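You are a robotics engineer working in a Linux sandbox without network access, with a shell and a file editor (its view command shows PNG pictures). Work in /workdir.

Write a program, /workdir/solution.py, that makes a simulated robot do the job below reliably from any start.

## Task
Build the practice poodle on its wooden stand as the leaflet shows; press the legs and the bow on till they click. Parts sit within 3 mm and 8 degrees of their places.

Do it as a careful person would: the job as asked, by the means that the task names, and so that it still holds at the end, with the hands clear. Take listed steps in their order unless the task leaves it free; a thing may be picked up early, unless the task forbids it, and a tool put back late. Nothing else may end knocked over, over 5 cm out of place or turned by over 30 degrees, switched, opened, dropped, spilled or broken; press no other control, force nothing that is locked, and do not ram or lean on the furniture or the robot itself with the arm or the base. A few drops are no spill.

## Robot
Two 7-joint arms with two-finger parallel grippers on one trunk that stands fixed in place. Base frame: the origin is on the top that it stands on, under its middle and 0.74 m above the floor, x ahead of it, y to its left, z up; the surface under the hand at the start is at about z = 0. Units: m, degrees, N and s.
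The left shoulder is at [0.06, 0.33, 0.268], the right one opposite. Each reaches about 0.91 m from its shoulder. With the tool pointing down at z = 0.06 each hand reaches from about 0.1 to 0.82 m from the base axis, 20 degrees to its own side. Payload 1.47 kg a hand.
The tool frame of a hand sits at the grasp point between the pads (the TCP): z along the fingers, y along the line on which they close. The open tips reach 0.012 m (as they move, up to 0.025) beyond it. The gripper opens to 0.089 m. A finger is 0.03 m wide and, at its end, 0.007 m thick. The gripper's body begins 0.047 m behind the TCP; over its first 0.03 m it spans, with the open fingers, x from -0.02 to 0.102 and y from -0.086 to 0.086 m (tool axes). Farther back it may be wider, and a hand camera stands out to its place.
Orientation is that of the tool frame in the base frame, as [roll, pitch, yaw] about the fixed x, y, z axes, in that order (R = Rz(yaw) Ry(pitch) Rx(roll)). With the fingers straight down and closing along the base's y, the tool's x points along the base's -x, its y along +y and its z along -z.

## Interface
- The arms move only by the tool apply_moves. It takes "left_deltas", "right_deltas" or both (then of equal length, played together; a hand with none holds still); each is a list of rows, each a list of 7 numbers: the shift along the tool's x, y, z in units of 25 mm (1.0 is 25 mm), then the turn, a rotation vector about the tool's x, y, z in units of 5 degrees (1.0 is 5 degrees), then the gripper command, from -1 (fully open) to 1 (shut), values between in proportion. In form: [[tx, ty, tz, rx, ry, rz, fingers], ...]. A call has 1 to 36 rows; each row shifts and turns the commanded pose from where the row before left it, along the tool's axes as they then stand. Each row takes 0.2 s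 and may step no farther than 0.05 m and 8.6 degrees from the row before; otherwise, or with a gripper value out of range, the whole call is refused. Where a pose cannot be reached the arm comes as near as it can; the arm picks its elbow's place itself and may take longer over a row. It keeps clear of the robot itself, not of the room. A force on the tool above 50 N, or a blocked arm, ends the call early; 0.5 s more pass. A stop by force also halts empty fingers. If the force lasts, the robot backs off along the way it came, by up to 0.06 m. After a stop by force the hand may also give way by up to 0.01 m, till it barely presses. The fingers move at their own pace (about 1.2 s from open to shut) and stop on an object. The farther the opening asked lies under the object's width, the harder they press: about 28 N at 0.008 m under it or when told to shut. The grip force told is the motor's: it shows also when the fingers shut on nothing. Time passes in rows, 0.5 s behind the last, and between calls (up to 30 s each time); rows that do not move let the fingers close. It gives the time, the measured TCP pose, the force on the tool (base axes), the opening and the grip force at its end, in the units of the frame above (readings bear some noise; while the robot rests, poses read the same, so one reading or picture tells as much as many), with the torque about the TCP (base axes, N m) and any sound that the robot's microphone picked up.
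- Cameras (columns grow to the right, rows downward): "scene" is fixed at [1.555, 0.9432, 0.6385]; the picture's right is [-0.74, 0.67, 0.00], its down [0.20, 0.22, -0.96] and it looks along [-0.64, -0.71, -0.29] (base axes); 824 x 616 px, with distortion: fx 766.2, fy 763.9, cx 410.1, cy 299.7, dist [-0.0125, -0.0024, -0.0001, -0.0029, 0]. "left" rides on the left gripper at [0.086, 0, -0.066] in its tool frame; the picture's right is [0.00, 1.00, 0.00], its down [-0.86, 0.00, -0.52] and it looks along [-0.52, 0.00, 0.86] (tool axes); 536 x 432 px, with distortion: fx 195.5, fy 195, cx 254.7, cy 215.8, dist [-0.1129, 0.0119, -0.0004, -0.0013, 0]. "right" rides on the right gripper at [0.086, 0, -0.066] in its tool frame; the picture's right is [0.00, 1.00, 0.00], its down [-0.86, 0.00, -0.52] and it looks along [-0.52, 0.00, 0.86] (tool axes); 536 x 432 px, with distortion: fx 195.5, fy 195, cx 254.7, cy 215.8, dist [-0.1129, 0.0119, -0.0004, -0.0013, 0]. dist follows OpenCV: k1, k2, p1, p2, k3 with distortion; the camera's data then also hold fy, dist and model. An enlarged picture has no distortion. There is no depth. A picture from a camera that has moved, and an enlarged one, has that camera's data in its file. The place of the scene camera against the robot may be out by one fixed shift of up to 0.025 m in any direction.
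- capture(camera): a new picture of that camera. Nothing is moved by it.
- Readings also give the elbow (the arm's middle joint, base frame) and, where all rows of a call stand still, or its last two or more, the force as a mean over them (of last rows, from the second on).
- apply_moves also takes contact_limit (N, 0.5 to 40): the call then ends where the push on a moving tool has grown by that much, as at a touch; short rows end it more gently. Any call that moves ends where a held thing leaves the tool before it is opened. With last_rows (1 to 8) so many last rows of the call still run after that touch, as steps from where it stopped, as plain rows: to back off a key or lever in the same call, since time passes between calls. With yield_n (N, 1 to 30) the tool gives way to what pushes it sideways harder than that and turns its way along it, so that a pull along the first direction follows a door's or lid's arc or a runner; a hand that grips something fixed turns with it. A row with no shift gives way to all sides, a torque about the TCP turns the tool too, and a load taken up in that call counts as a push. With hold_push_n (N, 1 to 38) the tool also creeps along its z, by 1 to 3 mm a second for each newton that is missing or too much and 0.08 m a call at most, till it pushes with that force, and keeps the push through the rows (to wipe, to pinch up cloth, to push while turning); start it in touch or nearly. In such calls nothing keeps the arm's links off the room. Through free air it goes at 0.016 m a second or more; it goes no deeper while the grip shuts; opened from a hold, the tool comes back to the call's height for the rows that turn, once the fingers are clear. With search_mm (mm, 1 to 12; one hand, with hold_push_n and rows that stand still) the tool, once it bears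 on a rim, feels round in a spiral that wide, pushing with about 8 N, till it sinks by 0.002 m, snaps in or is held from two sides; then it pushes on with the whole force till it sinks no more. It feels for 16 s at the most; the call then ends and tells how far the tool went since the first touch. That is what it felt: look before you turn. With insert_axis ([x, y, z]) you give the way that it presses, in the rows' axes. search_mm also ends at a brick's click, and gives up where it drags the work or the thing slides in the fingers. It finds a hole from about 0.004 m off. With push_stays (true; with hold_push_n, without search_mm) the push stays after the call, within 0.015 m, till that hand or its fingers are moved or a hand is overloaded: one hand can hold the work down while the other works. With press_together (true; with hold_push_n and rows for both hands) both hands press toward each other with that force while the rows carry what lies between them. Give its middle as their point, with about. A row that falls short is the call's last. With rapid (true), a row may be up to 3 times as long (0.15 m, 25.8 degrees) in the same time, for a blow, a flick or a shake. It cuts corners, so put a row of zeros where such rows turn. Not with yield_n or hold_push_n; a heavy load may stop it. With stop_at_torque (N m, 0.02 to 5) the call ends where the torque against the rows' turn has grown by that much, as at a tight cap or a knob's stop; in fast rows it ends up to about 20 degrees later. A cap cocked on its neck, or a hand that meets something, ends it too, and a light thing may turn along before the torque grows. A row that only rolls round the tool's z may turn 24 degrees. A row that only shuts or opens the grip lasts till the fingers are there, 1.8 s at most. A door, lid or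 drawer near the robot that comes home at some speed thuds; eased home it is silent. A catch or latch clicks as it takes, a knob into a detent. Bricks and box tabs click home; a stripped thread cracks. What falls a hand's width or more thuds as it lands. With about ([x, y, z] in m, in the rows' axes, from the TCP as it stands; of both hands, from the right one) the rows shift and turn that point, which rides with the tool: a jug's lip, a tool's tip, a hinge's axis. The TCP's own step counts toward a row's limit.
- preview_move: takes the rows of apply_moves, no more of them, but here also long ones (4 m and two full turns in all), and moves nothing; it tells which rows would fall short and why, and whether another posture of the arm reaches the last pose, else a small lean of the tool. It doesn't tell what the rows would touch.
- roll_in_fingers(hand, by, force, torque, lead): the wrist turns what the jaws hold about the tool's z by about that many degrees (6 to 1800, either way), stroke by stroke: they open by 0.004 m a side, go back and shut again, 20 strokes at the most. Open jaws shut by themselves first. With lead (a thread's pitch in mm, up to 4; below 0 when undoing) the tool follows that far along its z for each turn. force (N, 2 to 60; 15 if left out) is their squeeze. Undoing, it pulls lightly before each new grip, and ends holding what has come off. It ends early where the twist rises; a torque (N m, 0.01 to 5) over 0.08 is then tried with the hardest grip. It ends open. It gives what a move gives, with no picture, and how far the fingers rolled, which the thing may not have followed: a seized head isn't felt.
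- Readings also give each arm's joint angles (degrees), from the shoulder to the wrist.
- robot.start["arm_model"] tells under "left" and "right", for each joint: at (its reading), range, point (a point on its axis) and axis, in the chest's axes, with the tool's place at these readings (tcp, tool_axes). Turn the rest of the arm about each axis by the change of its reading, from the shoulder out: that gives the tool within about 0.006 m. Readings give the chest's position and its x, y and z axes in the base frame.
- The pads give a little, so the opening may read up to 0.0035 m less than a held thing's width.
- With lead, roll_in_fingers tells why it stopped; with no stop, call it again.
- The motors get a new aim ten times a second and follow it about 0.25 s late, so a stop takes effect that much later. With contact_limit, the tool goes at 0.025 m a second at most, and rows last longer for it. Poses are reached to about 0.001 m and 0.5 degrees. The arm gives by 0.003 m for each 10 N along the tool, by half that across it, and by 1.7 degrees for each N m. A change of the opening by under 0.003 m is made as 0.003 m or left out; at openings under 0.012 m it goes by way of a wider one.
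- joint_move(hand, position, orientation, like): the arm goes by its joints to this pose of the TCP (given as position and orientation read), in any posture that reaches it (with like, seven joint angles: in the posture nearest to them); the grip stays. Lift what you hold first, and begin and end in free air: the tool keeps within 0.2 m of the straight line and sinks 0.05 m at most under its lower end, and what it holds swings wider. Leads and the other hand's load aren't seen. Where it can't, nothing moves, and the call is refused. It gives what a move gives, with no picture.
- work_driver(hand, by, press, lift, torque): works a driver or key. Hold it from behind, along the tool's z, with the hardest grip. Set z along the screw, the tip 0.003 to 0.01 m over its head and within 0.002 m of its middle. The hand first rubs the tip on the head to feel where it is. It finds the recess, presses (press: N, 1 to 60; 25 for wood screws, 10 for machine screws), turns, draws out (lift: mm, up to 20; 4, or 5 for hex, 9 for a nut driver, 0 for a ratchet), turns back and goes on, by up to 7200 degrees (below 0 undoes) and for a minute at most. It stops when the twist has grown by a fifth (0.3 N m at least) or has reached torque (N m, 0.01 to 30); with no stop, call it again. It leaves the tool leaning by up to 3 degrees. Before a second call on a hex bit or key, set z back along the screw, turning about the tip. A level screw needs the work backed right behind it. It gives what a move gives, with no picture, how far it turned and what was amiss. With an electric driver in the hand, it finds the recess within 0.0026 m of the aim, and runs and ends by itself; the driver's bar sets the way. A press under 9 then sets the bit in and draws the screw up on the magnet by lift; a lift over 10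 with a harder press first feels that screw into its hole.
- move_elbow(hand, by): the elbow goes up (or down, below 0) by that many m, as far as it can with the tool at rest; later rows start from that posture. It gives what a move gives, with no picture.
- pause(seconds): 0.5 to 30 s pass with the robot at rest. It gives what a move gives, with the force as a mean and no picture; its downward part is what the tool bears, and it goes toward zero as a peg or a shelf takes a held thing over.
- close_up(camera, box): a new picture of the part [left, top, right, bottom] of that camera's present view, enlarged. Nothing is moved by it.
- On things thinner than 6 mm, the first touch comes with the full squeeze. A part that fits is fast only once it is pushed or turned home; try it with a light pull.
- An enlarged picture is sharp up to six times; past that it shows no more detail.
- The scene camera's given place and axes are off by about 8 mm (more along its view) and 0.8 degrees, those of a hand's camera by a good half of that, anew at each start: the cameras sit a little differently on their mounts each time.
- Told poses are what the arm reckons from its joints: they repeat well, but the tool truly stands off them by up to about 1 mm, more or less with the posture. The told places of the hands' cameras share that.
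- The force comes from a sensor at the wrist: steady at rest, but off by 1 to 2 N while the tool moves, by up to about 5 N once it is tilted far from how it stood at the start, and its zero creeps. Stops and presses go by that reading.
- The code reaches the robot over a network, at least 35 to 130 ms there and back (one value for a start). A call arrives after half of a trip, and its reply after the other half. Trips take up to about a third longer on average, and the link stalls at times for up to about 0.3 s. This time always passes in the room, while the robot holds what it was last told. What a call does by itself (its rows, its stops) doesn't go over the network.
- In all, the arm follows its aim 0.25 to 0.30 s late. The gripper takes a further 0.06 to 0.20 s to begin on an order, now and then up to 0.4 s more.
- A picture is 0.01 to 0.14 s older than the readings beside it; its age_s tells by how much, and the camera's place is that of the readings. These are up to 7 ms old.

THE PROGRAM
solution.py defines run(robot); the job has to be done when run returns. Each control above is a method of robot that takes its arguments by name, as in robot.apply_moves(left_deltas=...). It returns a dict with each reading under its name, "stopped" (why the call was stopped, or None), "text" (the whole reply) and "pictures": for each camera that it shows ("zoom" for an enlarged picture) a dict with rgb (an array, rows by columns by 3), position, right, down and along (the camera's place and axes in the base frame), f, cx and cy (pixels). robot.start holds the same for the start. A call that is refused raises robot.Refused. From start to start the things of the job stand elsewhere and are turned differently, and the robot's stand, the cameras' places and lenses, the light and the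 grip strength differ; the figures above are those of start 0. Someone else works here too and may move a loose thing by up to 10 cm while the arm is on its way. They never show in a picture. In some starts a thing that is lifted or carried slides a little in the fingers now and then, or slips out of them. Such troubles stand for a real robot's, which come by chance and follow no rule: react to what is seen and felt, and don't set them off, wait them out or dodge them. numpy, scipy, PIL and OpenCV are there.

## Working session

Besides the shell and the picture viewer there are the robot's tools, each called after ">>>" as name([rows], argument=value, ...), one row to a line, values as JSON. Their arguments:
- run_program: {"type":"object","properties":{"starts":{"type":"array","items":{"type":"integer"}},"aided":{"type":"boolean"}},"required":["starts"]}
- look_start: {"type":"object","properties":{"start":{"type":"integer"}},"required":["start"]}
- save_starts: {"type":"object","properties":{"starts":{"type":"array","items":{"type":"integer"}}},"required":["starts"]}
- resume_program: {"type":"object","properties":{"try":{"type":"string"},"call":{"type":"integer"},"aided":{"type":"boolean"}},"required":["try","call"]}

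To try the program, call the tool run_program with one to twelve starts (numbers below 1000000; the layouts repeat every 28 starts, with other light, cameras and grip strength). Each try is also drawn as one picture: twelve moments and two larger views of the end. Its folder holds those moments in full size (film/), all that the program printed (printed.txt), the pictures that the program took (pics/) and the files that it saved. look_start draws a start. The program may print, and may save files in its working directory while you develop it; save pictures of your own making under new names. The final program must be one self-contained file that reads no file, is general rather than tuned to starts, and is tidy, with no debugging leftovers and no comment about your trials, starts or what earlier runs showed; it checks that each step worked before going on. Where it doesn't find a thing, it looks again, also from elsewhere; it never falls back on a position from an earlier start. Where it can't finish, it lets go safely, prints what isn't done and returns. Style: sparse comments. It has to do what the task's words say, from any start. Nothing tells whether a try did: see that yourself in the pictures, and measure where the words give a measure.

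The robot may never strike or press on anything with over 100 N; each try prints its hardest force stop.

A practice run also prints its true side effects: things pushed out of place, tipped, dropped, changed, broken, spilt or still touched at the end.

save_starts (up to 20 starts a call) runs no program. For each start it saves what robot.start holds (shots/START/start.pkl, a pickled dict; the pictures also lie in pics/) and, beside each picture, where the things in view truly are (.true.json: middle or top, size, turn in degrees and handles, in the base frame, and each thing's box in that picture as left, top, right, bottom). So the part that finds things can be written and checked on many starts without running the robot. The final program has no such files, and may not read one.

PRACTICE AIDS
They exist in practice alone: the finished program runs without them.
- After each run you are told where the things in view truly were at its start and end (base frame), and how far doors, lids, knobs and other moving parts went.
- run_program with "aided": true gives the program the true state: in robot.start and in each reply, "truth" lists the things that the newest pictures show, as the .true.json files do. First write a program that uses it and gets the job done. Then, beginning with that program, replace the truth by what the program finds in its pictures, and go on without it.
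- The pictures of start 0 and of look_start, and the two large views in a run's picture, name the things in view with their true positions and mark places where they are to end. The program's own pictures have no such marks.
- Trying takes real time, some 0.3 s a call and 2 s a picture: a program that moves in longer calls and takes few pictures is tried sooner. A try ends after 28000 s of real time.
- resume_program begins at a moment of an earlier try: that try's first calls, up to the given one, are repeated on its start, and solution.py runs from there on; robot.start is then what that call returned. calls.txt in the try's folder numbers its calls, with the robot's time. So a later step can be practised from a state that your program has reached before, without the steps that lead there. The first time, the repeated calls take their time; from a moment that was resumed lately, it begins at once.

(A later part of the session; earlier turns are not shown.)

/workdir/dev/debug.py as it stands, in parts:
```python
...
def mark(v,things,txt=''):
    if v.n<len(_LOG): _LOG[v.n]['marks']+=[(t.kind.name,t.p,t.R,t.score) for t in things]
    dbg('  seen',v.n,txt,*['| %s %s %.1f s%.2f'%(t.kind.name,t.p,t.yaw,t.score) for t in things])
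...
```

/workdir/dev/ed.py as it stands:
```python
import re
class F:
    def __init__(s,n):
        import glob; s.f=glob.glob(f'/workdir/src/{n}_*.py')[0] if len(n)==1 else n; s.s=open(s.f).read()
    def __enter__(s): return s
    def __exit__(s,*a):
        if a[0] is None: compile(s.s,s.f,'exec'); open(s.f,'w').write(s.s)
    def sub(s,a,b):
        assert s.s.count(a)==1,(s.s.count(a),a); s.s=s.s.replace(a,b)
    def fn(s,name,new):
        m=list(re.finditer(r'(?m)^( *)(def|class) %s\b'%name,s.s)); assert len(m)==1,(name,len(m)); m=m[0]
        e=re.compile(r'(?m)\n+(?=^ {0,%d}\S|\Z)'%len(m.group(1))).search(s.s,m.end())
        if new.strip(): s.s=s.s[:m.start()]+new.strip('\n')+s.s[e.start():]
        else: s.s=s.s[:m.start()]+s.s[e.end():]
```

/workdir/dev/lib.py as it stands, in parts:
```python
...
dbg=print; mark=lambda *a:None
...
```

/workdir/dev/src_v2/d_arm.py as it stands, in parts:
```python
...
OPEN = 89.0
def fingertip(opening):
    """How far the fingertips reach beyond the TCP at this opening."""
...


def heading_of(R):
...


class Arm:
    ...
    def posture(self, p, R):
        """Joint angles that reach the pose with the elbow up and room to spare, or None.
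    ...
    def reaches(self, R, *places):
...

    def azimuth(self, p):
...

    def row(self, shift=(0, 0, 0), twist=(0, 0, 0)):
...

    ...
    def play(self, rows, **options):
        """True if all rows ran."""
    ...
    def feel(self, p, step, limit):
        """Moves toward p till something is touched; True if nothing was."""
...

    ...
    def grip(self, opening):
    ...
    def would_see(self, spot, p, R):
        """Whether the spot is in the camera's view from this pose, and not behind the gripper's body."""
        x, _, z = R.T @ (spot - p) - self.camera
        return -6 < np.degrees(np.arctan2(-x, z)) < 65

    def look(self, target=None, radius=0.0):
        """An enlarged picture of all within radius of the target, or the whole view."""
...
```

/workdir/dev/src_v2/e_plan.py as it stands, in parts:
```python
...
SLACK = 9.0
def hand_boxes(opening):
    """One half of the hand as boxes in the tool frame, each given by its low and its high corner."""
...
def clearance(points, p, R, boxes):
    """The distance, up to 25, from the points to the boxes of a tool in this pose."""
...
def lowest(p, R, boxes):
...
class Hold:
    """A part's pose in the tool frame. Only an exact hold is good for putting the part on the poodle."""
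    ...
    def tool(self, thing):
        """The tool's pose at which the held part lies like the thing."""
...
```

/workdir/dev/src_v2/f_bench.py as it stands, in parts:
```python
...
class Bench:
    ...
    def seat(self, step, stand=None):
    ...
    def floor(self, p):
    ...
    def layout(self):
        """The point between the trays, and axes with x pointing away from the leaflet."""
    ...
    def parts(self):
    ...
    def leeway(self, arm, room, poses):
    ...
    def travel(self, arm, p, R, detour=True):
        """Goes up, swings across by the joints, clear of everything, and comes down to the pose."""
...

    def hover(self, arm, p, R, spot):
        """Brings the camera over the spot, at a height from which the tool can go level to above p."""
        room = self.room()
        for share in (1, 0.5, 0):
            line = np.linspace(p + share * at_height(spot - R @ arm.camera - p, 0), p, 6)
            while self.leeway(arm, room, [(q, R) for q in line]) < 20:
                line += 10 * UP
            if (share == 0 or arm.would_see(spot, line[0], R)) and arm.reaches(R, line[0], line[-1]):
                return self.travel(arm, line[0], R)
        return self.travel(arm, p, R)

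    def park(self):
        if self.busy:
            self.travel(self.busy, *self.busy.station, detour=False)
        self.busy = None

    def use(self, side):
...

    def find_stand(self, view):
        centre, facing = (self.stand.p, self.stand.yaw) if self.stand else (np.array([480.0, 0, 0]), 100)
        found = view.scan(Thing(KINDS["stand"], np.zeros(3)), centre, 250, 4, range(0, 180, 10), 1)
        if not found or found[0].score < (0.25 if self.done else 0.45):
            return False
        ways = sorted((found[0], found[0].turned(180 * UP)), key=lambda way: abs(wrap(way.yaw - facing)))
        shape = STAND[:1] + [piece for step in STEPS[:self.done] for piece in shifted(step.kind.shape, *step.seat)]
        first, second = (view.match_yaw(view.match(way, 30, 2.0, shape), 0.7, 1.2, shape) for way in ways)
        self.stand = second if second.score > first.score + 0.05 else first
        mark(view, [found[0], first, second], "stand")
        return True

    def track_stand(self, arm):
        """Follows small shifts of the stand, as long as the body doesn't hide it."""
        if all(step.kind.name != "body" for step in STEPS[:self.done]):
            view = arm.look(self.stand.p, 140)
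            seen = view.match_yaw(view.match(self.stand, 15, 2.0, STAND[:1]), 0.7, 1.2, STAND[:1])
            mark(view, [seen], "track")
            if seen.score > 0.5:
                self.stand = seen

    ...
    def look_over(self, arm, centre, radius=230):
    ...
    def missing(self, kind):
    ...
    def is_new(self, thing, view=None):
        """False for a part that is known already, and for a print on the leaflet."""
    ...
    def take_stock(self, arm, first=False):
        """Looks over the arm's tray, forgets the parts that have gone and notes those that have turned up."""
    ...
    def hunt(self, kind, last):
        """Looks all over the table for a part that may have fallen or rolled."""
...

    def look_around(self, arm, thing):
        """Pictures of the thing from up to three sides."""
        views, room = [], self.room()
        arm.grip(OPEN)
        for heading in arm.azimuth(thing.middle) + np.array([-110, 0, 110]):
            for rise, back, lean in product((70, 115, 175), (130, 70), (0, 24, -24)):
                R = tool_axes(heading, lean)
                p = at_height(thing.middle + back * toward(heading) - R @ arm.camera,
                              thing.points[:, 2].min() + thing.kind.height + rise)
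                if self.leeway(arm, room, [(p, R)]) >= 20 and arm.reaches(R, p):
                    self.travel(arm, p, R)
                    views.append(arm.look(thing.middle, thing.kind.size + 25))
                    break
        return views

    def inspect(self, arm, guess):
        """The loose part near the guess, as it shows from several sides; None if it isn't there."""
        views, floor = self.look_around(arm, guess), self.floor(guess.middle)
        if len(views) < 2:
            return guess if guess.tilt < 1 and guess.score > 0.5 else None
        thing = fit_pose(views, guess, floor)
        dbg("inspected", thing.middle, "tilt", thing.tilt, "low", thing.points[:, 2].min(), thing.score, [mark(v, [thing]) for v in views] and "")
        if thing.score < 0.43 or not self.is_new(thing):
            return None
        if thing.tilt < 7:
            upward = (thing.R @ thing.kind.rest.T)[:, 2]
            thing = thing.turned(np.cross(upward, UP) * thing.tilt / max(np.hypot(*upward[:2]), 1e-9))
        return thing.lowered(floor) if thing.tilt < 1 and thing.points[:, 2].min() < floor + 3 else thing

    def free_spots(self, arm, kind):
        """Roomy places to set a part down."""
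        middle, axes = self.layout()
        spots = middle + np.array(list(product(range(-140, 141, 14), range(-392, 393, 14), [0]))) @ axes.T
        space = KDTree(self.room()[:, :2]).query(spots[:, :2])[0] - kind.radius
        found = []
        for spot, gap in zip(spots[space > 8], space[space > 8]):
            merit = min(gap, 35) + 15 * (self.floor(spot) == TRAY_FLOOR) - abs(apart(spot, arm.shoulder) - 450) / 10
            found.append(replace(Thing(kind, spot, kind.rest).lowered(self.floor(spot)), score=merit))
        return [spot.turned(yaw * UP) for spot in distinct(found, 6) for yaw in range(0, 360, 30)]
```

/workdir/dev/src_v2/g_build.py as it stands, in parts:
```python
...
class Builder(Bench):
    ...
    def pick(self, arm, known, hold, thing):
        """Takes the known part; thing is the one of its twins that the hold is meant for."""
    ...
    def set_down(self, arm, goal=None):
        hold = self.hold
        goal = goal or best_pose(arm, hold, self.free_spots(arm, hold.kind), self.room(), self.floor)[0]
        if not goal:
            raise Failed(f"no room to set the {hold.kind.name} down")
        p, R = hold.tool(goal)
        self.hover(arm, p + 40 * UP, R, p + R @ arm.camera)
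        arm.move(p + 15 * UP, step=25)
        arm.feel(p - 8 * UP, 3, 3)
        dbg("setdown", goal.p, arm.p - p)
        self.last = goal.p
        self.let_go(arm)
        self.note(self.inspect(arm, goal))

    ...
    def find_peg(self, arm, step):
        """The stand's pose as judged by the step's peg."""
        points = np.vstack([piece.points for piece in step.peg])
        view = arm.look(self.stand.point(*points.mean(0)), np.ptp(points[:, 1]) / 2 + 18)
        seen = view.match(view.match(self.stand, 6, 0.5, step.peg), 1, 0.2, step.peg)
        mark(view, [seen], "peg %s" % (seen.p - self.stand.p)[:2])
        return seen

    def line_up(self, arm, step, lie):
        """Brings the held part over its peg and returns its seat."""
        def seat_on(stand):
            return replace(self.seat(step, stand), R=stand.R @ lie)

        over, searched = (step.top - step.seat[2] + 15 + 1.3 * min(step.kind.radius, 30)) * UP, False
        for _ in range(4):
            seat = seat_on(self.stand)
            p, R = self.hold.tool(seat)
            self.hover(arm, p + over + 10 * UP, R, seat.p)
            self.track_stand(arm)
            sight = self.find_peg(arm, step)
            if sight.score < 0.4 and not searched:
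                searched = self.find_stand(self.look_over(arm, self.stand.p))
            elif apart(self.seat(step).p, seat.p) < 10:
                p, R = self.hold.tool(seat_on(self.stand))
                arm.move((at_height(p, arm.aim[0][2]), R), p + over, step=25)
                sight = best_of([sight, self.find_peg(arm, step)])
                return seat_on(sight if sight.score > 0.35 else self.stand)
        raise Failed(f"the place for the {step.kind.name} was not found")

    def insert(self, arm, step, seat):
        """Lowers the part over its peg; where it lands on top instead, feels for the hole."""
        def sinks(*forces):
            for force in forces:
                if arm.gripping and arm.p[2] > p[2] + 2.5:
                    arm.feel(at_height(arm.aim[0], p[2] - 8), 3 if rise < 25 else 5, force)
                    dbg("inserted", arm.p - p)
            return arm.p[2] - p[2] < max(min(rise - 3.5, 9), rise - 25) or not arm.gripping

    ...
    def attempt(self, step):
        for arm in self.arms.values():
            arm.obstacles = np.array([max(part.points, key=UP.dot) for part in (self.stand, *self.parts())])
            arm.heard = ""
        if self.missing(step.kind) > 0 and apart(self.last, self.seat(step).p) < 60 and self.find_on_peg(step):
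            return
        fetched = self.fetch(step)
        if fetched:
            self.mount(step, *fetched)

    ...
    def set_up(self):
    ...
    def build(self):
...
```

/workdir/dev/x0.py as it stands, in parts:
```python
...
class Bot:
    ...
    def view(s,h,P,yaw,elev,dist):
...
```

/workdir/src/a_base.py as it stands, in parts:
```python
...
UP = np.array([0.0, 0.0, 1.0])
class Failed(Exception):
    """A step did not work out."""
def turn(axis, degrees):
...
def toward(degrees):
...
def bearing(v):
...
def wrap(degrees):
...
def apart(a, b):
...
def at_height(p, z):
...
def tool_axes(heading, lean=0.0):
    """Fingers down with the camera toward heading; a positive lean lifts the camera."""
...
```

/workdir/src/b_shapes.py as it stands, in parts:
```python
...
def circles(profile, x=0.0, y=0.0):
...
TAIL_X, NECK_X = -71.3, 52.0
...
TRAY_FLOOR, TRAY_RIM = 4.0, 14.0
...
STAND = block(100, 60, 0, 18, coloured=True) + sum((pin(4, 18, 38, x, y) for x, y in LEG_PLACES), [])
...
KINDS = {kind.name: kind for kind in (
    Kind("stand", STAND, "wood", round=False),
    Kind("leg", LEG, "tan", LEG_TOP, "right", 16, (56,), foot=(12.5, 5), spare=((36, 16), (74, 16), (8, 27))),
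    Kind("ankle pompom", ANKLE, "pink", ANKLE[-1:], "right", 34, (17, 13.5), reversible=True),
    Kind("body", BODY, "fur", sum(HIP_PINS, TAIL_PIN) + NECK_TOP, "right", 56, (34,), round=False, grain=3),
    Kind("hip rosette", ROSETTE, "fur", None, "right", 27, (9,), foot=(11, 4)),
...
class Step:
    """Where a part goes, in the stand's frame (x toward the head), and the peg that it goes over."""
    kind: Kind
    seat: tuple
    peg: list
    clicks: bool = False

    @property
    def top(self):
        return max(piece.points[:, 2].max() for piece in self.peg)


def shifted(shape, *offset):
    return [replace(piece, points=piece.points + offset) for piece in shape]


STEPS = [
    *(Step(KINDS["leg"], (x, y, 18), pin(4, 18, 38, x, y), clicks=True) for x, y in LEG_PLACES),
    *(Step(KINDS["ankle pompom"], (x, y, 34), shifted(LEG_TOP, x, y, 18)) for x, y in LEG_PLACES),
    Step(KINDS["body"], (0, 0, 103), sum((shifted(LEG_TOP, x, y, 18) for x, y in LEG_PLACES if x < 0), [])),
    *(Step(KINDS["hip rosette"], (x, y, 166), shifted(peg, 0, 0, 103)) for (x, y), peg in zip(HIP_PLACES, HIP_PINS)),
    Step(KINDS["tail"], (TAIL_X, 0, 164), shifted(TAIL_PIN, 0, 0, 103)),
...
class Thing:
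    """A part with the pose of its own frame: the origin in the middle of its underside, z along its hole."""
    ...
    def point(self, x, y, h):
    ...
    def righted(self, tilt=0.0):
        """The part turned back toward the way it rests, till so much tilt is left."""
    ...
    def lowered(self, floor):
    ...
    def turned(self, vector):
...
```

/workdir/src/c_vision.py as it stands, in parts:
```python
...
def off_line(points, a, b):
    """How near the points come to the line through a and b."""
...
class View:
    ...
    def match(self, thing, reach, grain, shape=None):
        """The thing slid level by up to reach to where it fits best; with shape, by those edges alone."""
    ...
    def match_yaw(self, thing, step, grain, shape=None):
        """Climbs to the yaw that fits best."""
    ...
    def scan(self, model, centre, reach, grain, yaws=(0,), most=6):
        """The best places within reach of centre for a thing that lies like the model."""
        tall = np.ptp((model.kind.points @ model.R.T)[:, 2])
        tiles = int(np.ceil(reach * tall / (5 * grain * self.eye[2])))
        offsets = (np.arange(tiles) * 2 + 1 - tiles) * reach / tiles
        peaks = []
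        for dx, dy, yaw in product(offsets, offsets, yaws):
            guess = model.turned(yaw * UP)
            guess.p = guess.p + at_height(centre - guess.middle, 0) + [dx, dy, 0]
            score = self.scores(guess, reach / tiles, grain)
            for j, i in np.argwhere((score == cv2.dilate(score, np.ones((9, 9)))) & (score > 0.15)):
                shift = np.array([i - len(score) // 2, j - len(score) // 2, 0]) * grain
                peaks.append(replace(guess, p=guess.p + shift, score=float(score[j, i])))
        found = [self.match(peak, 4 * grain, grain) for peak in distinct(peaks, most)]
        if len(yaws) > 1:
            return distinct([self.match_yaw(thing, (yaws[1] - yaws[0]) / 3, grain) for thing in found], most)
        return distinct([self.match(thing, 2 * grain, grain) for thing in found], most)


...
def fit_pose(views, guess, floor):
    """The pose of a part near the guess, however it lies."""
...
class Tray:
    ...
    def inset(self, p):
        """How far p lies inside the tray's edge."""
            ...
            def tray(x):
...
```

```bash
cd /workdir && cat dev/lib.py dev/show.py | head -70; cat dev/s2.sh
```

```text
import glob,pickle,json,sys,time
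for f in sorted(glob.glob('/workdir/src/[a-y]_*.py')): exec(compile(open(f).read(),f,'exec'))
dbg=print; mark=lambda *a:None
np.set_printoptions(precision=2,suppress=True,linewidth=200)
def hcat(ims,name='/workdir/v/a.png'):
    ims=[np.dstack([np.uint8(np.clip(m,0,1)*255)]*3) if m.ndim==2 else m for m in ims]
    H=max(m.shape[0] for m in ims)
    o=np.hstack([np.pad(m,((0,H-m.shape[0]),(0,4),(0,0))) for m in ims])
    if name: cv2.imwrite(name,o[...,::-1])
    return o
def vcat(ims,name='/workdir/v/a.png'):
    W=max(m.shape[1] for m in ims)
    o=np.vstack([np.pad(m,((0,4),(0,W-m.shape[1]),(0,0))) for m in ims])
    if name: cv2.imwrite(name,o[...,::-1])
    return o
def sheet(ims,cols=3,scale=1,name='/workdir/v/a.png'):
    if scale!=1: ims=[cv2.resize(m,None,fx=scale,fy=scale,interpolation=cv2.INTER_AREA) for m in ims]
    vcat([hcat(ims[k:k+cols],None) for k in range(0,len(ims),cols)],name)
def over(v,things,shape=None,txt='',im=None,label=True):
    im=np.ascontiguousarray(v.rgb.copy()) if im is None else im
    for t in things:
        side=np.sign(t.R[:,2]@(v.eye-t.p))
        for pc in shape or t.kind.shape:
            if pc.facing in (0,side):
                h=cv2.convexHull(np.rint(np.clip(v.pixel(t.p+pc.points@t.R.T),-1e4,1e4)*16).astype(np.int32)); cv2.polylines(im,[h],True,(0,255,0),1,cv2.LINE_AA,4)
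        if label: cv2.putText(im,'%s %.2f'%(t.kind.name[:7],t.score),tuple(int(x) for x in v.pixel(t.middle)),0,0.45,(255,255,0),1,cv2.LINE_AA)
    cv2.putText(im,txt,(3,16),0,0.55,(0,0,0),3,cv2.LINE_AA);cv2.putText(im,txt,(3,16),0,0.55,(255,255,0),1,cv2.LINE_AA)
    return im
exec(open('/workdir/dev/lib.py').read())
def load(run): return pickle.load(open('/workdir/runs/%s/log.pkl'%run,'rb'))
def V(z): return View(z,z['mount'],z['white'])
def show(run,ids,cols=3,marks=True,scale=1):
    L=load(run); ims=[]
    for i in ids:
        z=L[i]; v=V(z)
        ims.append(over(v,[Thing(KINDS[k],p,R,s) for k,p,R,s in z['marks']][-12 if 'look_over' in z['tag'] else -1:] if marks else [],txt='%d %s'%(i,z['tag'])))
    sheet(ims,cols,scale)
if __name__=='__main__' and len(sys.argv)>2:
    a=[x for x in sys.argv[2:] if x[0]!='-']
    show(sys.argv[1],[int(x) for x in a],4 if len(a)>9 else 3,'-n' not in sys.argv,0.7 if len(a)>9 else 1)
#!/bin/bash
# shorter summary: s2.sh RUN regex
/workdir/dev/sum.sh /workdir/runs/$1 | grep -E "$2" | sed -E 's/ conf#[0-9]+ \[[^]]*\] [0-9.-]+ [0-9.-]+//g; s/ mark#[0-9]+ [0-9.]+//; s/inserted/ins/g; s/<([0-9]+) [^>]*(snap|thud|click)[^>]*>/<\1 \2>/g'
```

```bash
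cd /workdir && grep -n -B4 -A7 "searched" runs/024_start18/log.txt | grep -v ' pic ' | sed -E "s/ +/ /g" | cut -c1-230 | head -30; grep -c searched runs/02*/log.txt
```

```text
579-[371 511] inserted [-0.1 0.5 32.6]
580-[372 512] l apply 9 {'contact_limit': 10} [494.3 43.7 230.9] [179.9, -0.2, -31.4] F [-0.2, -0.3, -0.1] w 54.8 27.7 [31, 9, 2, 105, 0, 65, 2] {'stopped': 'stopped in row 4 (left hand): the force on the tool changed '}
581-[372 512] inserted [ 1.4 0.4 32.4]
582-[373 532] l apply 3 {'hold_push_n': 9, 'search_mm': 6, 'insert_axis': [-0.0034906514152237326, -0.0017453177327606496, 0.9999923845803573]} [488.3 50.6 198.1] [179.4, -1.0, -31.0] F [0.9, -5.6, 9.3] w 54.8 28.2 [30, 8, 2, 111,
583:[373 532] searched [-4.6 7.3 -0.4]
584-[374 533] l apply 1 {} [488.8 50.9 198.1] [179.4, -1.1, -31.0] F [-0.2, -0.2, -0.3] w 64.4 0.0 [30, 8, 2, 111, 0, 58, 1] 
585-[375 535] l apply 5 {} [487. 54.5 232.9] [179.7, -0.1, -30.5] F [0.1, -0.4, -0.4] w 64.4 0.0 [30, 7, 2, 107, 0, 65, 2] 
586-[375 535] TROUBLE the left arm fell short
587-[376 536] l apply 5 {} [487. 54.7 273. ] [179.7, -0.2, -30.5] F [0.0, -0.3, -0.2] w 64.4 0.1 [30, 5, 2, 102, 0, 71, 2] 
588-[376 536] STEP 13 neck ruff
589-[377 538] l joint 0 [434.5 36.4 419.4] [-179.9, -9.9, -38.0] F [-0.2, -0.1, -0.2] w 64.4 0.0 [31, -6, 5, 95, 0, 81, 0] 
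runs/020_start4/log.txt:0
runs/021_start0/log.txt:0
runs/022_start4/log.txt:1
runs/022_start5/log.txt:0
runs/022_start6/log.txt:0
runs/022_start9/log.txt:2
runs/023_start0/log.txt:0
runs/024_start10/log.txt:0
runs/024_start11/log.txt:2
runs/024_start12/log.txt:0
runs/024_start13/log.txt:1
runs/024_start14/log.txt:0
runs/024_start15/log.txt:0
runs/024_start16/log.txt:0
runs/024_start17/log.txt:0
runs/024_start18/log.txt:1
runs/024_start19/log.txt:4
runs/024_start7/log.txt:1
runs/024_start8/log.txt:1
```

```bash
cd /workdir && cat > /tmp/e6.py <<'EOF'
import sys; sys.path.insert(0,'/workdir/dev')
from ed import F
with F('b') as f:
    f.sub('''    It is put on held across width at one of the heights in grips; spare gives more heights and widths to shift it by.
''','''    It is put on held across width at one of the heights in grips; spare gives more (x, height, width) to shift it by.
''')
    f.sub('''(56,), foot=(12.5, 5), spare=((36, 16), (74, 16), (8, 27))),''','''(56,), foot=(12.5, 5),
         spare=((0, 36, 16), (0, 74, 16), (0, 8, 27))),''')
    f.sub('''(34,), round=False, grain=3),''','''(34,), round=False, grain=3,
         spare=((NECK_X, 90, 20),)),''')
    f.sub('spare=((14, 13),)','spare=((0, 14, 13),)')
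    f.sub('spare=((22, 42),)','spare=((0, 22, 42),)')
with F('d') as f:
    f.fn('search','''
    def search(self):
        """Feels round for the hole under the held part, pushing straight down."""
        self.play([self.row()] * 3, hold_push_n=9, search_mm=6, insert_axis=(-self.R[2]).tolist())
        self.aim = self.p, self.R
        self.feel(self.p - 4 * UP, 1, 2)
''')
    f.sub('''    def look(self, target=None, radius=0.0):
        """An enlarged picture of all within radius of the target, or the whole view."""''','''    def look(self, target=None, radius=0.0, tall=0.4):
        """An enlarged picture of all within radius of the target (times tall, up and down), or the whole view."""''')
    f.sub('''circles([(radius, 0), (0.7 * radius, 0.4 * radius), (0.7 * radius, -0.4 * radius)])''','''radius * circles([(1, 0), (0.7, tall), (0.7, -tall)])''')
with F('e') as f:
    f.fn('holds','''
def holds(kind):
    """All the ways to hold this kind of part."""
    x, ways = 0, [(tool_axes(0), kind.width, True)]
    if kind.name == "body":
        x, ways = 8, [(tool_axes(180), kind.width, True), (tool_axes(0), kind.width, False)]
    if kind.name == "head":
        ways = [(tool_axes(heading), kind.width, heading % 90 == 0) for heading in range(0, 360, 30)]
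    if kind.name == "bow":
        ways = [(tool_axes(0, 90) @ turn("z", roll), 19 if roll % 180 else kind.width, roll == 0)
                for roll in range(0, 360, 90)]
    grips = [(x, height, *way) for way, height in product(ways, kind.grips)]
    grips += [(x, height, tool_axes(heading), width, False)
              for (x, height, width), heading in product(kind.spare, [0] if kind.round else range(0, 360, 30))]
    found = []
    for (x, height, axes, width, exact), lean, offset, depth in product(
            grips, range(-120, 121, 12), (0, -6, 6, -10, 10), (6, 4.5, 3, 0.5, -2.5)):
        R = axes @ turn("y", lean)
        p = [x, 0, height] - R @ [offset, 0, fingertip(width) - depth]
        cost = abs(lean) / 6 + abs(offset) / 4 + (6 - depth) / 2 + min(abs(height - kind.grips[0]) / 2, 5)
        exact = exact and depth >= 3 and (0 if kind.name == "body" else -36) <= lean <= 36
        found.append(Hold(kind, -R.T @ p, R.T, width, cost + 30 * max(3 - depth, 0), exact))
    return sorted(found, key=lambda hold: hold.cost)
''')
    f.fn('best_pose','''
def best_pose(arm, hold, things, room, floor, most=np.inf):
    """The cheapest of the things' poses for the arm to come down to with this hold, and its cost."""
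    boxes, best, options = hand_boxes(hold.width + SLACK), None, []
    for thing in things if most > 0 else ():
        p, R = hold.tool(thing)
        if R[2, 2] < 0.1 and lowest(p, R, hold.boxes[:-1]) > floor(thing.middle) + 1.2:
            twist = abs(wrap(heading_of(R) - arm.azimuth(p)))
            options.append((twist / 50 + max(twist - 120, 0) / 10 + 10 * abs(R[2, 1]), p, R, thing))
    for cost, p, R, thing in sorted(options, key=lambda option: option[0]):
        if cost >= most:
            break
        gap = 25
        for rise in (0, 15, 35, 60):
            gap = min(gap, clearance(room, p + rise * UP, R, boxes)) if gap > 0.5 else 0
        cost += max(8 - gap, 0) / 2 + 3 * max(4 - gap, 0)
        joints = arm.posture(p, R) if gap > 0.5 and cost < most else None
        if joints is not None and arm.reaches(R, p + (hold.kind.height / 2 + 55) * UP):
            cost += max(joints[3] - 148, 0) / 3 + 8 * (not arm.reaches(R, p + (hold.kind.height / 2 + 100) * UP))
            if cost < most:
                most, best = cost, thing
    return best, most
''')
    f.fn('plan_move','''
def plan_move(thing, choices, room, floor):
    """The best arm and hold that take the thing to a goal, with the two poses and the goal's rank, or None.

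    Each choice is an arm, what it costs to use it, and lists of goals by rank; rank 0 needs an exact hold.
    """
    plan, most, twins = None, np.inf, thing.twins()
    for hold, (arm, handicap, ranks) in product(holds(thing.kind), choices):
        start, first = best_pose(arm, hold, twins, room, floor, most - hold.cost - handicap)
        if start and clearance(hold.points, 0, np.eye(3), hand_boxes(hold.width + SLACK)) > 1:
            for rank in range(not hold.exact, len(ranks)):
                cost = hold.cost + handicap + first + 60 * rank
                goal, second = best_pose(arm, hold, ranks[rank], room, floor, most - cost)
                if goal:
                    plan, most = (arm, hold, start, goal, rank), cost + second
    return plan
''')
EOF
python /tmp/e6.py; grep -E "inspected|TROUBLE" runs/024_start17/log.txt | head -12 | cut -c1-200; ls runs/024_start17/*.pkl | tr '\n' ' '
```

```text
[48 69] TROUBLE stopped in row 8 (right hand): the held thing left the tool; the commanded pose is now the measured one
[71 106] inspected [517.4  37.1  68.7] tilt 0.0 low 20.15 0.42 
[79 122] inspected [590.9 -59.8  10.7] tilt 87.0 low -4.84 0.37 
[86 137] inspected [ 741.3 -133.6   -4.3] tilt 90.0 low -17.49 0.23 
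[95 159] inspected [590.7 -61.2  10.9] tilt 83.49 low -7.19 0.39 
[102 174] inspected [484.3 -43.6   4. ] tilt 95.0 low -6.89 0.35 
[109 190] inspected [593.2 -46.7  20.7] tilt 92.32 low 9.27 0.31 
[119 213] inspected [605.1  38.5   9.3] tilt 90.0 low -3.99 0.36 
[130 237] inspected [517.4  37.1  66.5] tilt 0.0 low 18.0 0.41 
[150 276] inspected [492.2 -34.4  19.9] tilt 93.0 low 8.98 0.31 
[158 292] inspected [517.1  36.9  67.8] tilt 0.5 low 19.21 0.4 
[165 307] inspected [517.1  36.9  66.5] tilt 0.0 low 18.0 0.41 
runs/024_start17/log.pkl runs/024_start17/snap0_185.pkl runs/024_start17/snap0_33.pkl runs/024_start17/snap0_50.pkl runs/024_start17/snap1_334.pkl runs/024_start17/snap2_455.pkl runs/024_start17/snap2_562.pkl runs/024_start17/snap2_661.pkl runs/024_start17/snap2_682.pkl runs/024_start17/snap2_686.pkl runs/024_start17/snap2_689.pkl runs/024_start17/snap2_692.pkl runs/024_start17/snap2_695.pkl 
```

```bash
cd /workdir && cat > /tmp/e7.py <<'EOF'
import sys; sys.path.insert(0,'/workdir/dev')
from ed import F
with F('b') as f:
    f.sub('''    @property
    def top(self):
        return max(piece.points[:, 2].max() for piece in self.peg)
''','''    @property
    def points(self):
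        return np.vstack([piece.points for piece in self.peg])

    @property
    def rise(self):
        """How far the peg stands above the seat."""
        return self.points[:, 2].max() - self.seat[2]
''')
with F('d') as f:
    f.sub('return -6 < np.degrees','return -12 < np.degrees')
with F('f') as f:
    f.fn('floor','''
    def floor(self, points, inset=0):
        """The height of the table, tray or stand under the points."""
        in_tray = np.any([tray.inset(points) > inset for tray in self.trays.values()], axis=0)
        on_stand = (np.abs((points - self.stand.p) @ self.stand.R)[..., :2] + inset < (100, 60)).all(-1)
        return np.maximum(18.0 * on_stand, TRAY_FLOOR * in_tray)
''')
    f.fn('hover','''
    def hover(self, arm, p, R, spot):
        """Brings the camera over the spot, at a height from which the tool can go level to above p."""
        def in_sight(place):
            hidden = self.hold and off_line(self.hold.points, arm.camera, R.T @ (spot - place)) < 15
            return arm.would_see(spot, place, R) and not hidden

        room, over = self.room(), at_height(spot - R @ arm.camera - p, 0)
        for shift in (over, over - 25 * toward(heading_of(R)), over / 2, 0 * over):
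            line = np.linspace(p + shift, p, 6)
            while self.leeway(arm, room, [(q, R) for q in line]) < 20:
                line += 10 * UP
            if (in_sight(line[0]) or not shift.any()) and arm.reaches(R, line[0], line[-1]):
                return self.travel(arm, line[0], R)
        return self.travel(arm, p, R)
''')
    f.fn('find_stand','''
    def find_stand(self, view):
        centre, facing = (self.stand.p, self.stand.yaw) if self.stand else (np.array([480.0, 0, 0]), 100)
        shape = STAND[:1] + [piece for step in STEPS[:self.done] for piece in shifted(step.kind.shape, *step.seat)]
        for found in view.scan(Thing(KINDS["stand"], np.zeros(3)), centre, 250, 4, range(0, 180, 10), 2):
            ways = sorted((found, found.turned(180 * UP)), key=lambda way: abs(wrap(way.yaw - facing)))
            first, second = (view.match_yaw(view.match(way, 30, 2.0, shape), 0.7, 1.2, shape) for way in ways)
            stand = second if second.score > first.score + 0.05 else first
            mark(view, [found, first, second], "stand")
            if found.score > (0.25 if self.done else 0.45) and found.score + stand.score > 0.75:
                self.stand = stand
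                return True
        return False

    def find_stand_again(self, arm):
        if not self.find_stand(self.look_over(arm, self.stand.p)):
            self.travel(arm, *arm.station)
            if not any(self.find_stand(either.look(self.stand.p, 260)) for either in self.arms.values()):
                raise Failed("the stand was not found")
''')
    f.fn('look_around','''
    def look_around(self, arm, thing):
        """Pictures of the thing from above and from three sides, as far as the hand gets there."""
        views, room, azimuth = [], self.room(), arm.azimuth(thing.middle)
        arm.grip(OPEN)
        for heading, backs in ((-110, (130, 70)), (0, (130, 70)), (0, (0,)), (110, (130, 70))):
            for rise, back, lean in product((70, 115, 175), backs, (0, 24, -24)):
                R = tool_axes(azimuth + heading, lean)
                p = at_height(thing.middle + back * toward(azimuth + heading) - R @ arm.camera,
                              thing.points[:, 2].min() + thing.kind.height + rise)
                if arm.would_see(thing.middle, p, R) and self.leeway(arm, room, [(p, R)]) >= 20 and arm.reaches(R, p):
                    self.travel(arm, p, R)
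                    views.append(arm.look(thing.middle, thing.kind.size + 25, tall=0.8))
                    break
        return views
''')
    f.fn('inspect','''
    def inspect(self, arm, guess):
        """The loose part near the guess, as it shows from several sides; None if it isn't there."""
        views, floor = self.look_around(arm, guess), self.floor(guess.middle)
        if len(views) < 2:
            return guess if guess.tilt < 1 and guess.score > 0.5 else None
        thing = fit_pose(views, guess, floor)
        sunk = (self.floor(thing.points, inset=6) - thing.points[:, 2]).max()
        dbg("inspected", thing.middle, "tilt", thing.tilt, "sunk", sunk, thing.score, [mark(v, [thing]) for v in views] and "")
        if thing.score < 0.37 or sunk > 6 or not self.is_new(thing):
            return None
        thing = thing.righted() if thing.tilt < 7 else thing
        return thing.lowered(floor) if thing.tilt < 1 and sunk > -3 else replace(thing, p=thing.p + max(sunk, 0) * UP)
''')
    f.fn('free_spots','''
    def free_spots(self, arm, thing):
        """Roomy places to set a part down so that it lies like the thing."""
        middle, axes = self.layout()
        spots = middle + np.array(list(product(range(-140, 141, 14), range(-392, 393, 14), [0]))) @ axes.T
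        space = KDTree(self.room()[:, :2]).query(spots[:, :2])[0] - max(apart(p, thing.middle) for p in thing.points)
        found = []
        for spot, gap in zip(spots[space > 8], space[space > 8]):
            merit = min(gap, 35) + 15 * (self.floor(spot) == TRAY_FLOOR) - abs(apart(spot, arm.shoulder) - 450) / 10
            found.append(replace(thing, p=thing.p + spot - thing.middle, score=merit))
        return [spot.lowered(self.floor(spot.middle)).turned(yaw * UP)
                for spot in distinct(found, 6, spacing=50) for yaw in range(0, 360, 30)]
''')
with F('c') as f:
    f.fn('distinct','''
def distinct(things, most, spacing=15):
    kept = []
    for thing in sorted(things, key=lambda t: -t.score):
        if len(kept) < most and all(apart(thing.middle, t.middle) > max(thing.kind.radius, spacing) for t in kept):
            kept.append(thing)
    return kept
''')
with F('g') as f:
    f.fn('fetch','''
    def goals(self, arm, step, thing):
        """Where the thing may go, by rank: on its seat, to a better place, half way back upright, or just aside."""
        tilts = [0] + [thing.tilt - by for by in (110, 80) if thing.tilt > by and thing.kind.colour != "tan"]
        spots = [self.free_spots(arm, thing.righted(tilt)) for tilt in tilts + [thing.tilt] * (thing.tilt >= 1)]
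        return [self.seat(step).twins() if thing.tilt < 1 else [], *spots]

    def fetch(self, step):
        """Takes a part for the step in a hold that can put it on; else moves it to a better place and returns None."""
        kind = step.kind
        self.take_stock(self.use(kind.side))
        if self.missing(kind) > 0:
            self.hunt(kind, self.last)
        things = sorted((t for t in self.loose if t.kind is kind), key=lambda t: apart(t.p, self.stand.p))
        for thing in things:
            room = np.vstack([self.room(without=thing), *self.snags])
            choices = [(arm, 5 * (side != kind.side) + 4 * self.mishaps.count(side), self.goals(arm, step, thing))
                       for side, arm in self.arms.items() if apart(thing.middle, arm.shoulder) < 830]
            plan = plan_move(thing, choices, room, self.floor)
            if plan:
                arm, hold, start, goal, rank = plan
                dbg("plan", arm.side, rank, hold.cost, hold.p, "clear", [clearance(room, *hold.tool(t), hand_boxes(hold.width + SLACK)) // .1 / 10 for t in plan[2:4]])
                self.last = thing.p
                self.pick(self.use(arm.side), thing, hold, start)
                return self.set_down(arm, goal) if rank else (arm, self.stand.R.T @ goal.R)
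        self.snags = []
        raise Failed(f"the {kind.name} is out of reach" if things else f"no {kind.name} was found")
''')
    f.sub('''        goal = goal or best_pose(arm, hold, self.free_spots(arm, hold.kind), self.room(), self.floor)[0]
''','''        for thing in hold.thing(arm.p, arm.R).righted(), hold.thing(arm.p, arm.R):
            goal = goal or best_pose(arm, hold, self.free_spots(arm, thing), self.room(), self.floor)[0]
''')
    f.sub('''        points = np.vstack([piece.points for piece in step.peg])
        view = arm.look(self.stand.point(*points.mean(0)), np.ptp(points[:, 1]) / 2 + 18)
''','''        view = arm.look(self.stand.point(*step.points.mean(0)), np.ptp(step.points[:, 1]) / 2 + 18)
''')
    f.sub('(step.top - step.seat[2] + 15 +','(step.rise + 15 +')
    f.sub('self.hover(arm, p + over + 10 * UP, R, seat.p)','self.hover(arm, p + over + 10 * UP, R, self.stand.point(*step.points.mean(0)))')
    f.sub('''                searched = self.find_stand(self.look_over(arm, self.stand.p))
''','''                self.find_stand_again(arm)
                searched = True
''')
    f.sub('''                    arm.feel(at_height(arm.aim[0], p[2] - 8), 3 if rise < 25 else 5, force)
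''','''                    if arm.feel(at_height(arm.aim[0], p[2] - 10), 3 if rise < 25 else 5, force) and force < 8:
                        raise Failed(f"the {step.kind.name} found no seat")
''')
    f.sub('''        p, R = self.hold.tool(seat)
        rise = step.top - step.seat[2]
''','''        (p, R), rise = self.hold.tool(seat), step.rise
''')
    f.sub('''            self.find_stand(self.look_over(arm, self.stand.p))
            views =''','''            views =''')
    f.sub('''            arm.heard = ""
''','''            arm.heard = ""
        if self.mishaps:
            self.find_stand_again(self.busy)
''')
EOF
python /tmp/e7.py; cat > dev/planall.py <<'EOF'
# offline: plans every step of every layout from the true places
import sys; sys.path.insert(0,'/workdir/dev')
from lib import *
def load(run,k,last=False):
    d=pickle.load(open((max if last else min)(glob.glob(f'/workdir/runs/{run}/snap{k}_*.pkl'),key=lambda f:int(f[:-4].split('_')[-1])),'rb'))
    class R0: start=pickle.load(open('/workdir/shots/%d/start.pkl'%(int(run.split('start')[1])%28),'rb'))
    b=Builder(R0); T=lambda t:Thing(KINDS[t[0]],t[1],t[2])
    b.stand=T(d['stand']); b.loose=[T(t) for t in d['loose']]; b.trays={k:Tray(**t) for k,t in d['trays'].items()}; b.done=d['done']
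    return b
def plan(b,step,thing):
    for arm in b.arms.values(): arm.obstacles = np.array([max(part.points, key=UP.dot) for part in (b.stand, *b.parts())])
    choices = [(arm, 5 * (side != step.kind.side), b.goals(arm,step,thing)) for side, arm in b.arms.items() if apart(thing.middle, arm.shoulder) < 830]
    return plan_move(thing,choices,b.room(without=thing),b.floor)
if __name__=='__main__':
  for run in sys.argv[1:]:
    b=load(run,0); out=[]
    for step in STEPS:
        kind=step.kind; t0=time.time()
        thing=sorted((t for t in b.loose if t.kind is kind), key=lambda t: apart(t.p, b.stand.p))[0]
        P=plan(b,step,thing)
        if not P or P[0].side!=kind.side or P[1].cost>0 or P[4] or time.time()-t0>3: out.append('%s:%s'%(kind.name[:4]+kind.name[-1],'%s%.0f%s'%(P[0].side[0],P[1].cost,'R'*P[4]) if P else 'NONE')+('(%.0fs)'%(time.time()-t0) if time.time()-t0>3 else ''))
        b.loose.remove(thing); b.done+=1
    print(run,*out,flush=True)
EOF
(python dev/planall.py 024_start{7,8,10,11,12,13,14,15} & python dev/planall.py 024_start{16,17,18,19} 022_start{4,5,6,9}; wait) 2>&1 | tail -20 | cut -c1-220
```

```text
024_start16 anklm:r2 anklm:r2 anklm:r2 anklm:r2 collr:l1 headd:l2 earr:l2 earr:l2 topkt:l3 boww:l1
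024_start7 anklm:r2 anklm:r2 anklm:r2(3s) anklm:r2 collr:l2 headd:l2 earr:l2 earr:l2 boww:l2
024_start17 anklm:r2 anklm:r2 anklm:r2(3s) anklm:r2 collr:l1 earr:l2 earr:l2 boww:l1R
024_start8 anklm:r2 anklm:r2 anklm:r2 anklm:r2 collr:l2 earr:l2 earr:l2 boww:l2R
024_start18 anklm:r2 anklm:r2 anklm:r2(3s) anklm:r2 collr:l2 earr:l2 earr:l2 boww:l3R
024_start10 anklm:r2 anklm:r2 anklm:r2 anklm:r2 bodyy:r0(3s) collr:l2 earr:l2 earr:l2 boww:l3
024_start19 anklm:r2 anklm:r2 anklm:r2 anklm:r2 collr:l2 earr:l2 earr:l2 boww:l2
024_start11 anklm:r2 anklm:r2 anklm:r2 anklm:r2 bodyy:l4(6s) collr:l2 earr:l2 earr:l2(4s) boww:l2
022_start4 anklm:r2 anklm:r2 anklm:r2(3s) anklm:r2 bodyy:r0(4s) collr:l1 headd:l2 earr:l2 earr:l2 boww:l3
024_start12 anklm:r2 anklm:r2 anklm:r2 anklm:r2 collr:l4 earr:l2 earr:l2 boww:l2
022_start5 anklm:r2 anklm:r2 anklm:r2 anklm:r2 bodyy:r0(4s) collr:l2 earr:l2 earr:l2 boww:l3
024_start13 anklm:r2 anklm:r2 anklm:r2(3s) anklm:r2 collr:l2 headd:l2 earr:l2 earr:l2 topkt:l3 boww:l2
024_start14 anklm:r2 anklm:r2 anklm:r2 anklm:r2 collr:l1 headd:l2 earr:l2 earr:l2 topkt:l3 boww:l3
024_start15 anklm:r2 anklm:r2 anklm:r2 anklm:r2 collr:l2 headd:l2 earr:l2 earr:l2 boww:l1
022_start6 legg:r2(5s) legg:r2 anklm:r2 anklm:r2 anklm:r2 anklm:r2 neckf:l3 collr:r8(4s) headd:l2 earr:r2(10s) earr:r2(12s) topkt:r3(6s) boww:r5R
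022_start9 anklm:r2 anklm:r2 anklm:r2(3s) anklm:r2 collr:l1 earr:l2 earr:l2 boww:l1R
```

```bash
cd /workdir && grep -E "plan (left|right) False" runs/024_start{7,8,11,12,13,14,15,16,18}/log.txt | cut -c1-140; python - <<'EOF'
import sys; sys.path.insert(0,'/workdir/dev')
from ed import F
with F('g') as f:
    f.sub('''            self.find_stand_again(self.busy)
''','''            with suppress(Failed):
                self.find_stand_again(self.busy)
''')
with F('f') as f:
    f.sub('''                self.stand = stand
                return True
''','''                if not self.done or apart(stand.p, centre) > 3 or abs(wrap(stand.yaw - facing)) > 2:
                    self.stand = stand
                return True
''')
EOF
grep -E "inspected" runs/024_start17/log.txt | tail -3 | cut -c1-200
cat > /tmp/t.py <<'EOF'
import sys; sys.path.insert(0,'/workdir/dev')
from planall import *
b=load('024_start17',2,True)
print(b.stand.p,b.stand.yaw,b.trays['right'])
for t in b.loose:
    if t.kind.name=='leg':
        print(t.middle,t.tilt,bearing(t.upward),t.points[:,2].min(),(t.middle-b.stand.p)@b.stand.R,b.trays['right'].inset(t.middle)); t0=time.time()
        P=plan(b,STEPS[2],t)
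        if P: print(P[0].side,P[1].p,P[1].cost,P[1].width,P[4],P[1].tool(P[2]),P[3].p,clearance(b.room(without=t),*P[1].tool(P[2]),hand_boxes(P[1].width+SLACK)))
        print(time.time()-t0)
EOF
python /tmp/t.py
```

```text
runs/024_start8/log.txt:[478 668] plan left False 2.25 [ 6.  10.  20.5] clear [9.8, 24.9]
runs/024_start18/log.txt:[489 696] plan left False 3.25 [-10.   10.   20.5] clear [0.6, 24.9]
[661 1298] inspected [768.7 263.2  66.1] tilt 94.18 low 55.64 0.22 
[673 1325] inspected [590.6 -59.7  11.1] tilt 87.51 low -4.05 0.36 
[681 1341] inspected [644.3  42.3  18.6] tilt 107.97 low 0.17 0.43 
[545.94  -3.09   0.  ] 81.10135112074738 Tray(centre=array([ 509.74, -289.85,    0.  ]), axes=array([[ 0.99,  0.16,  0.  ],
       [-0.16,  0.99,  0.  ],
       [ 0.  ,  0.  ,  1.  ]]), half=array([158.83, 128.89]))
[538.55 115.93  14.31] 98.15130305849364 -2.773190175264024 1.5055540126798839 [116.44  25.71  14.31] -276.4232621475859
right [ 6.93  0.   17.82] 26.5 27 2 (array([490.4 , 118.26,  40.3 ]), array([[-0.93,  0.05,  0.37],
       [ 0.04,  1.  , -0.02],
       [-0.37,  0.  , -0.93]])) [450.04 101.64  19.68] 1.0272137870601021
21.943835973739624
[644.33  42.28  18.58] 107.97178132311996 24.32858146398962 0.1680405487890937 [ 60.04 -90.19  18.58] -220.13254989740196
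left [55.69  0.   24.84] 14.0 16 2 (array([655.67,  52.77,  33.01]), array([[-0.84, -0.47, -0.25],
       [-0.35,  0.85, -0.4 ],
       [ 0.4 , -0.25, -0.88]])) [ 702.22 -124.29   33.38] 12.084623462713584
93.72244572639465
```

```bash
cd /workdir && for r in 015_start1 017_start9 019_start6 024_start17; do echo == $r; grep -m1 -B7 -A1 -E "left the tool|slipped|held thing" runs/$r/log.txt | grep -vE ' pic | seen ' | sed -E "s/ +/ /g" | cut -c1-210; done
```

```text
== 015_start1
[388 538] l apply 1 {} [453.2 235.7 72.4] [-179.9, 0.0, -1.7] F [0.0, -0.2, -0.1] w 5.2 26.1 [13, 3, 0, 142, 0, 34, 11] 
[388 538] hold [-1.1 0.1 68.4] 5.2
[389 538] placing 7.58 -5.79 15.0
[390 540] l apply 24 {} [453. 235.8 178.8] [-179.9, -0.1, -1.7] F [0.3, -0.4, -0.6] w 0.0 19.9 [13, -9, 0, 135, 0, 53, 11] {'stopped': 'stopped in row 6 (left hand): the held thing left the tool; '}
[390 540] Traceback (most recent call last):
== 017_start9
[73 102] inserted [ 1.3 -2.1 20.4]
[74 103] r apply 2 {} [462.3 61.3 121.1] [-179.9, -0.4, 43.1] F [0.0, 0.2, -0.4] w 15.6 23.5 [41, 23, 3, 104, -1, 51, 2] 
[75 105] r apply 12 {'contact_limit': 6} [462.6 61.4 113.5] [-179.9, -0.3, 43.1] F [-0.3, 0.1, 0.5] w 15.6 23.6 [41, 24, 3, 104, -1, 50, 2] {'stopped': 'stopped in row 5 (right hand): the force on the tool chan
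[76 106] r apply 10 {'contact_limit': 6} [462.8 61.6 113.5] [-179.9, -0.4, 43.1] F [0.0, 0.1, 0.5] w 15.6 24.1 [40, 24, 3, 104, -1, 50, 2] {'stopped': 'stopped in row 3 (right hand): the force on the tool chang
[76 106] inserted [-1. 2.1 20.5]
[76 106] TROUBLE the leg would not go on
[77 107] r apply 1 {} [462.7 61.4 134.2] [-179.9, -0.3, 43.1] F [-0.2, -0.1, 0.1] w 15.6 23.6 [40, 22, 3, 103, -1, 53, 2] 
[78 109] r joint 0 [ 455.9 -132.4 134.2] [180.0, -0.5, 30.0] F [0.0, 0.2, -0.2] w 6.0 0.0 [21, 1, 5, 131, 0, 46, -3] {'stopped': 'stopped (right hand): the held thing left the tool; the comm', 'stopped (rig': '
[79 110] r apply 1 {} [ 456. -132.1 134.3] [180.0, -0.5, 30.1] F [0.0, 0.2, 0.1] w 25.2 0.0 [21, 1, 5, 131, 0, 46, -3] 
== 019_start6
[65 96] hold [-0.6 -0.5 -0.1] 16.1
[66 98] r apply 7 {} [703.3 -96.9 155.7] [179.9, -0.1, 14.9] F [0.0, 0.1, -0.1] w 16.1 26.2 [19, 49, 0, 55, 0, 74, 5] 
[67 101] r joint 0 [356.2 -84.3 155.6] [179.9, 0.1, 38.2] F [-0.1, -0.1, -0.2] w 16.1 26.1 [-18, -18, 56, 140, 19, 52, -13] 
[70 103] r apply 8 {} [424.4 -30.6 145.5] [180.0, -0.1, 39.1] F [-0.1, -0.3, 0.2] w 5.3 0.0 [-20, 12, 62, 123, -14, 51, 11] {'stopped': 'stopped in row 8 (right hand): the held thing left the tool;'}
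[70 103] TROUBLE stopped in row 8 (right hand): the held thing left the tool; the commanded pose is now the measured one
== 024_start17
[43 63] hold [-0.1 -0.2 -0.1] 16.0
[44 65] r apply 7 {} [ 631.7 -224.1 156.1] [-179.9, 0.0, 30.0] F [-0.2, -0.6, -0.6] w 16.0 23.9 [8, 25, 2, 95, -1, 59, -18] 
[45 67] r joint 0 [463.1 -3.5 154.7] [-180.0, 0.2, 36.1] F [-0.4, -0.2, -0.6] w 16.0 23.8 [39, 13, 0, 112, 0, 54, 2] 
[48 69] r apply 8 {} [533.7 47.3 155.8] [-179.9, 0.2, 36.1] F [0.1, -0.3, 0.2] w 6.0 0.1 [38, 30, 0, 88, 0, 62, 2] {'stopped': 'stopped in row 8 (right hand): the held thing left the tool;'}
[48 69] TROUBLE stopped in row 8 (right hand): the held thing left the tool; the commanded pose is now the measured one
```

```bash
cd /workdir && cat > dev/drop.py <<'EOF'
def drop_test(b, robot, drops, until=20, salt=0):
    rng = np.random.default_rng(int(abs(robot.start['left_position'][0] * 1e4)) + salt)
    line_up, dropped = Builder.line_up, set()
    drops = drops(rng) if callable(drops) else drops
    dbg("DROPS", drops)
    def dropping(self, arm, step, lie):
        if self.done in drops and self.done not in dropped:
            dropped.add(self.done)
            f = rng.choice([0, rng.random(), rng.random(), 0.7 + 0.3 * rng.random()])
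            p, R = self.hold.tool(replace(self.seat(step), R=self.stand.R @ lie))
            z = p[2] + step.rise + 25 + 1.3 * min(step.kind.radius, 30)
            z = z if f else arm.p[2] + rng.uniform(40, 120)
            q = at_height(arm.p + f * (p - arm.p), z)
            self.travel(arm, q, arm.R if arm.reaches(arm.R, q) else R)
            arm.grip(self.hold.width + 6); arm.grip(self.hold.width - 10)
            raise Failed("DROPPED %.2f %s" % (f, arm.p))
        return line_up(self, arm, step, lie)
    Builder.line_up = dropping
    attempt = Builder.attempt
    class Enough(Exception): pass
    def limited(self, step):
        if self.done >= until or len(self.mishaps) > 4: raise Enough
        return attempt(self, step)
    Builder.attempt = limited
    try: b.build()
    except (Enough, Failed) as e: print("ended at", b.done, e)
    b.park()
EOF
cat > dev/p5.py <<'EOF'
def run(robot):
    b = Builder(robot); b.set_up(); drop_test(b, robot, {0, 1, 2, 3, 4}, 5)
EOF
python dev/build.py dev/drop.py dev/p5.py
```

```text
1601 lines
```

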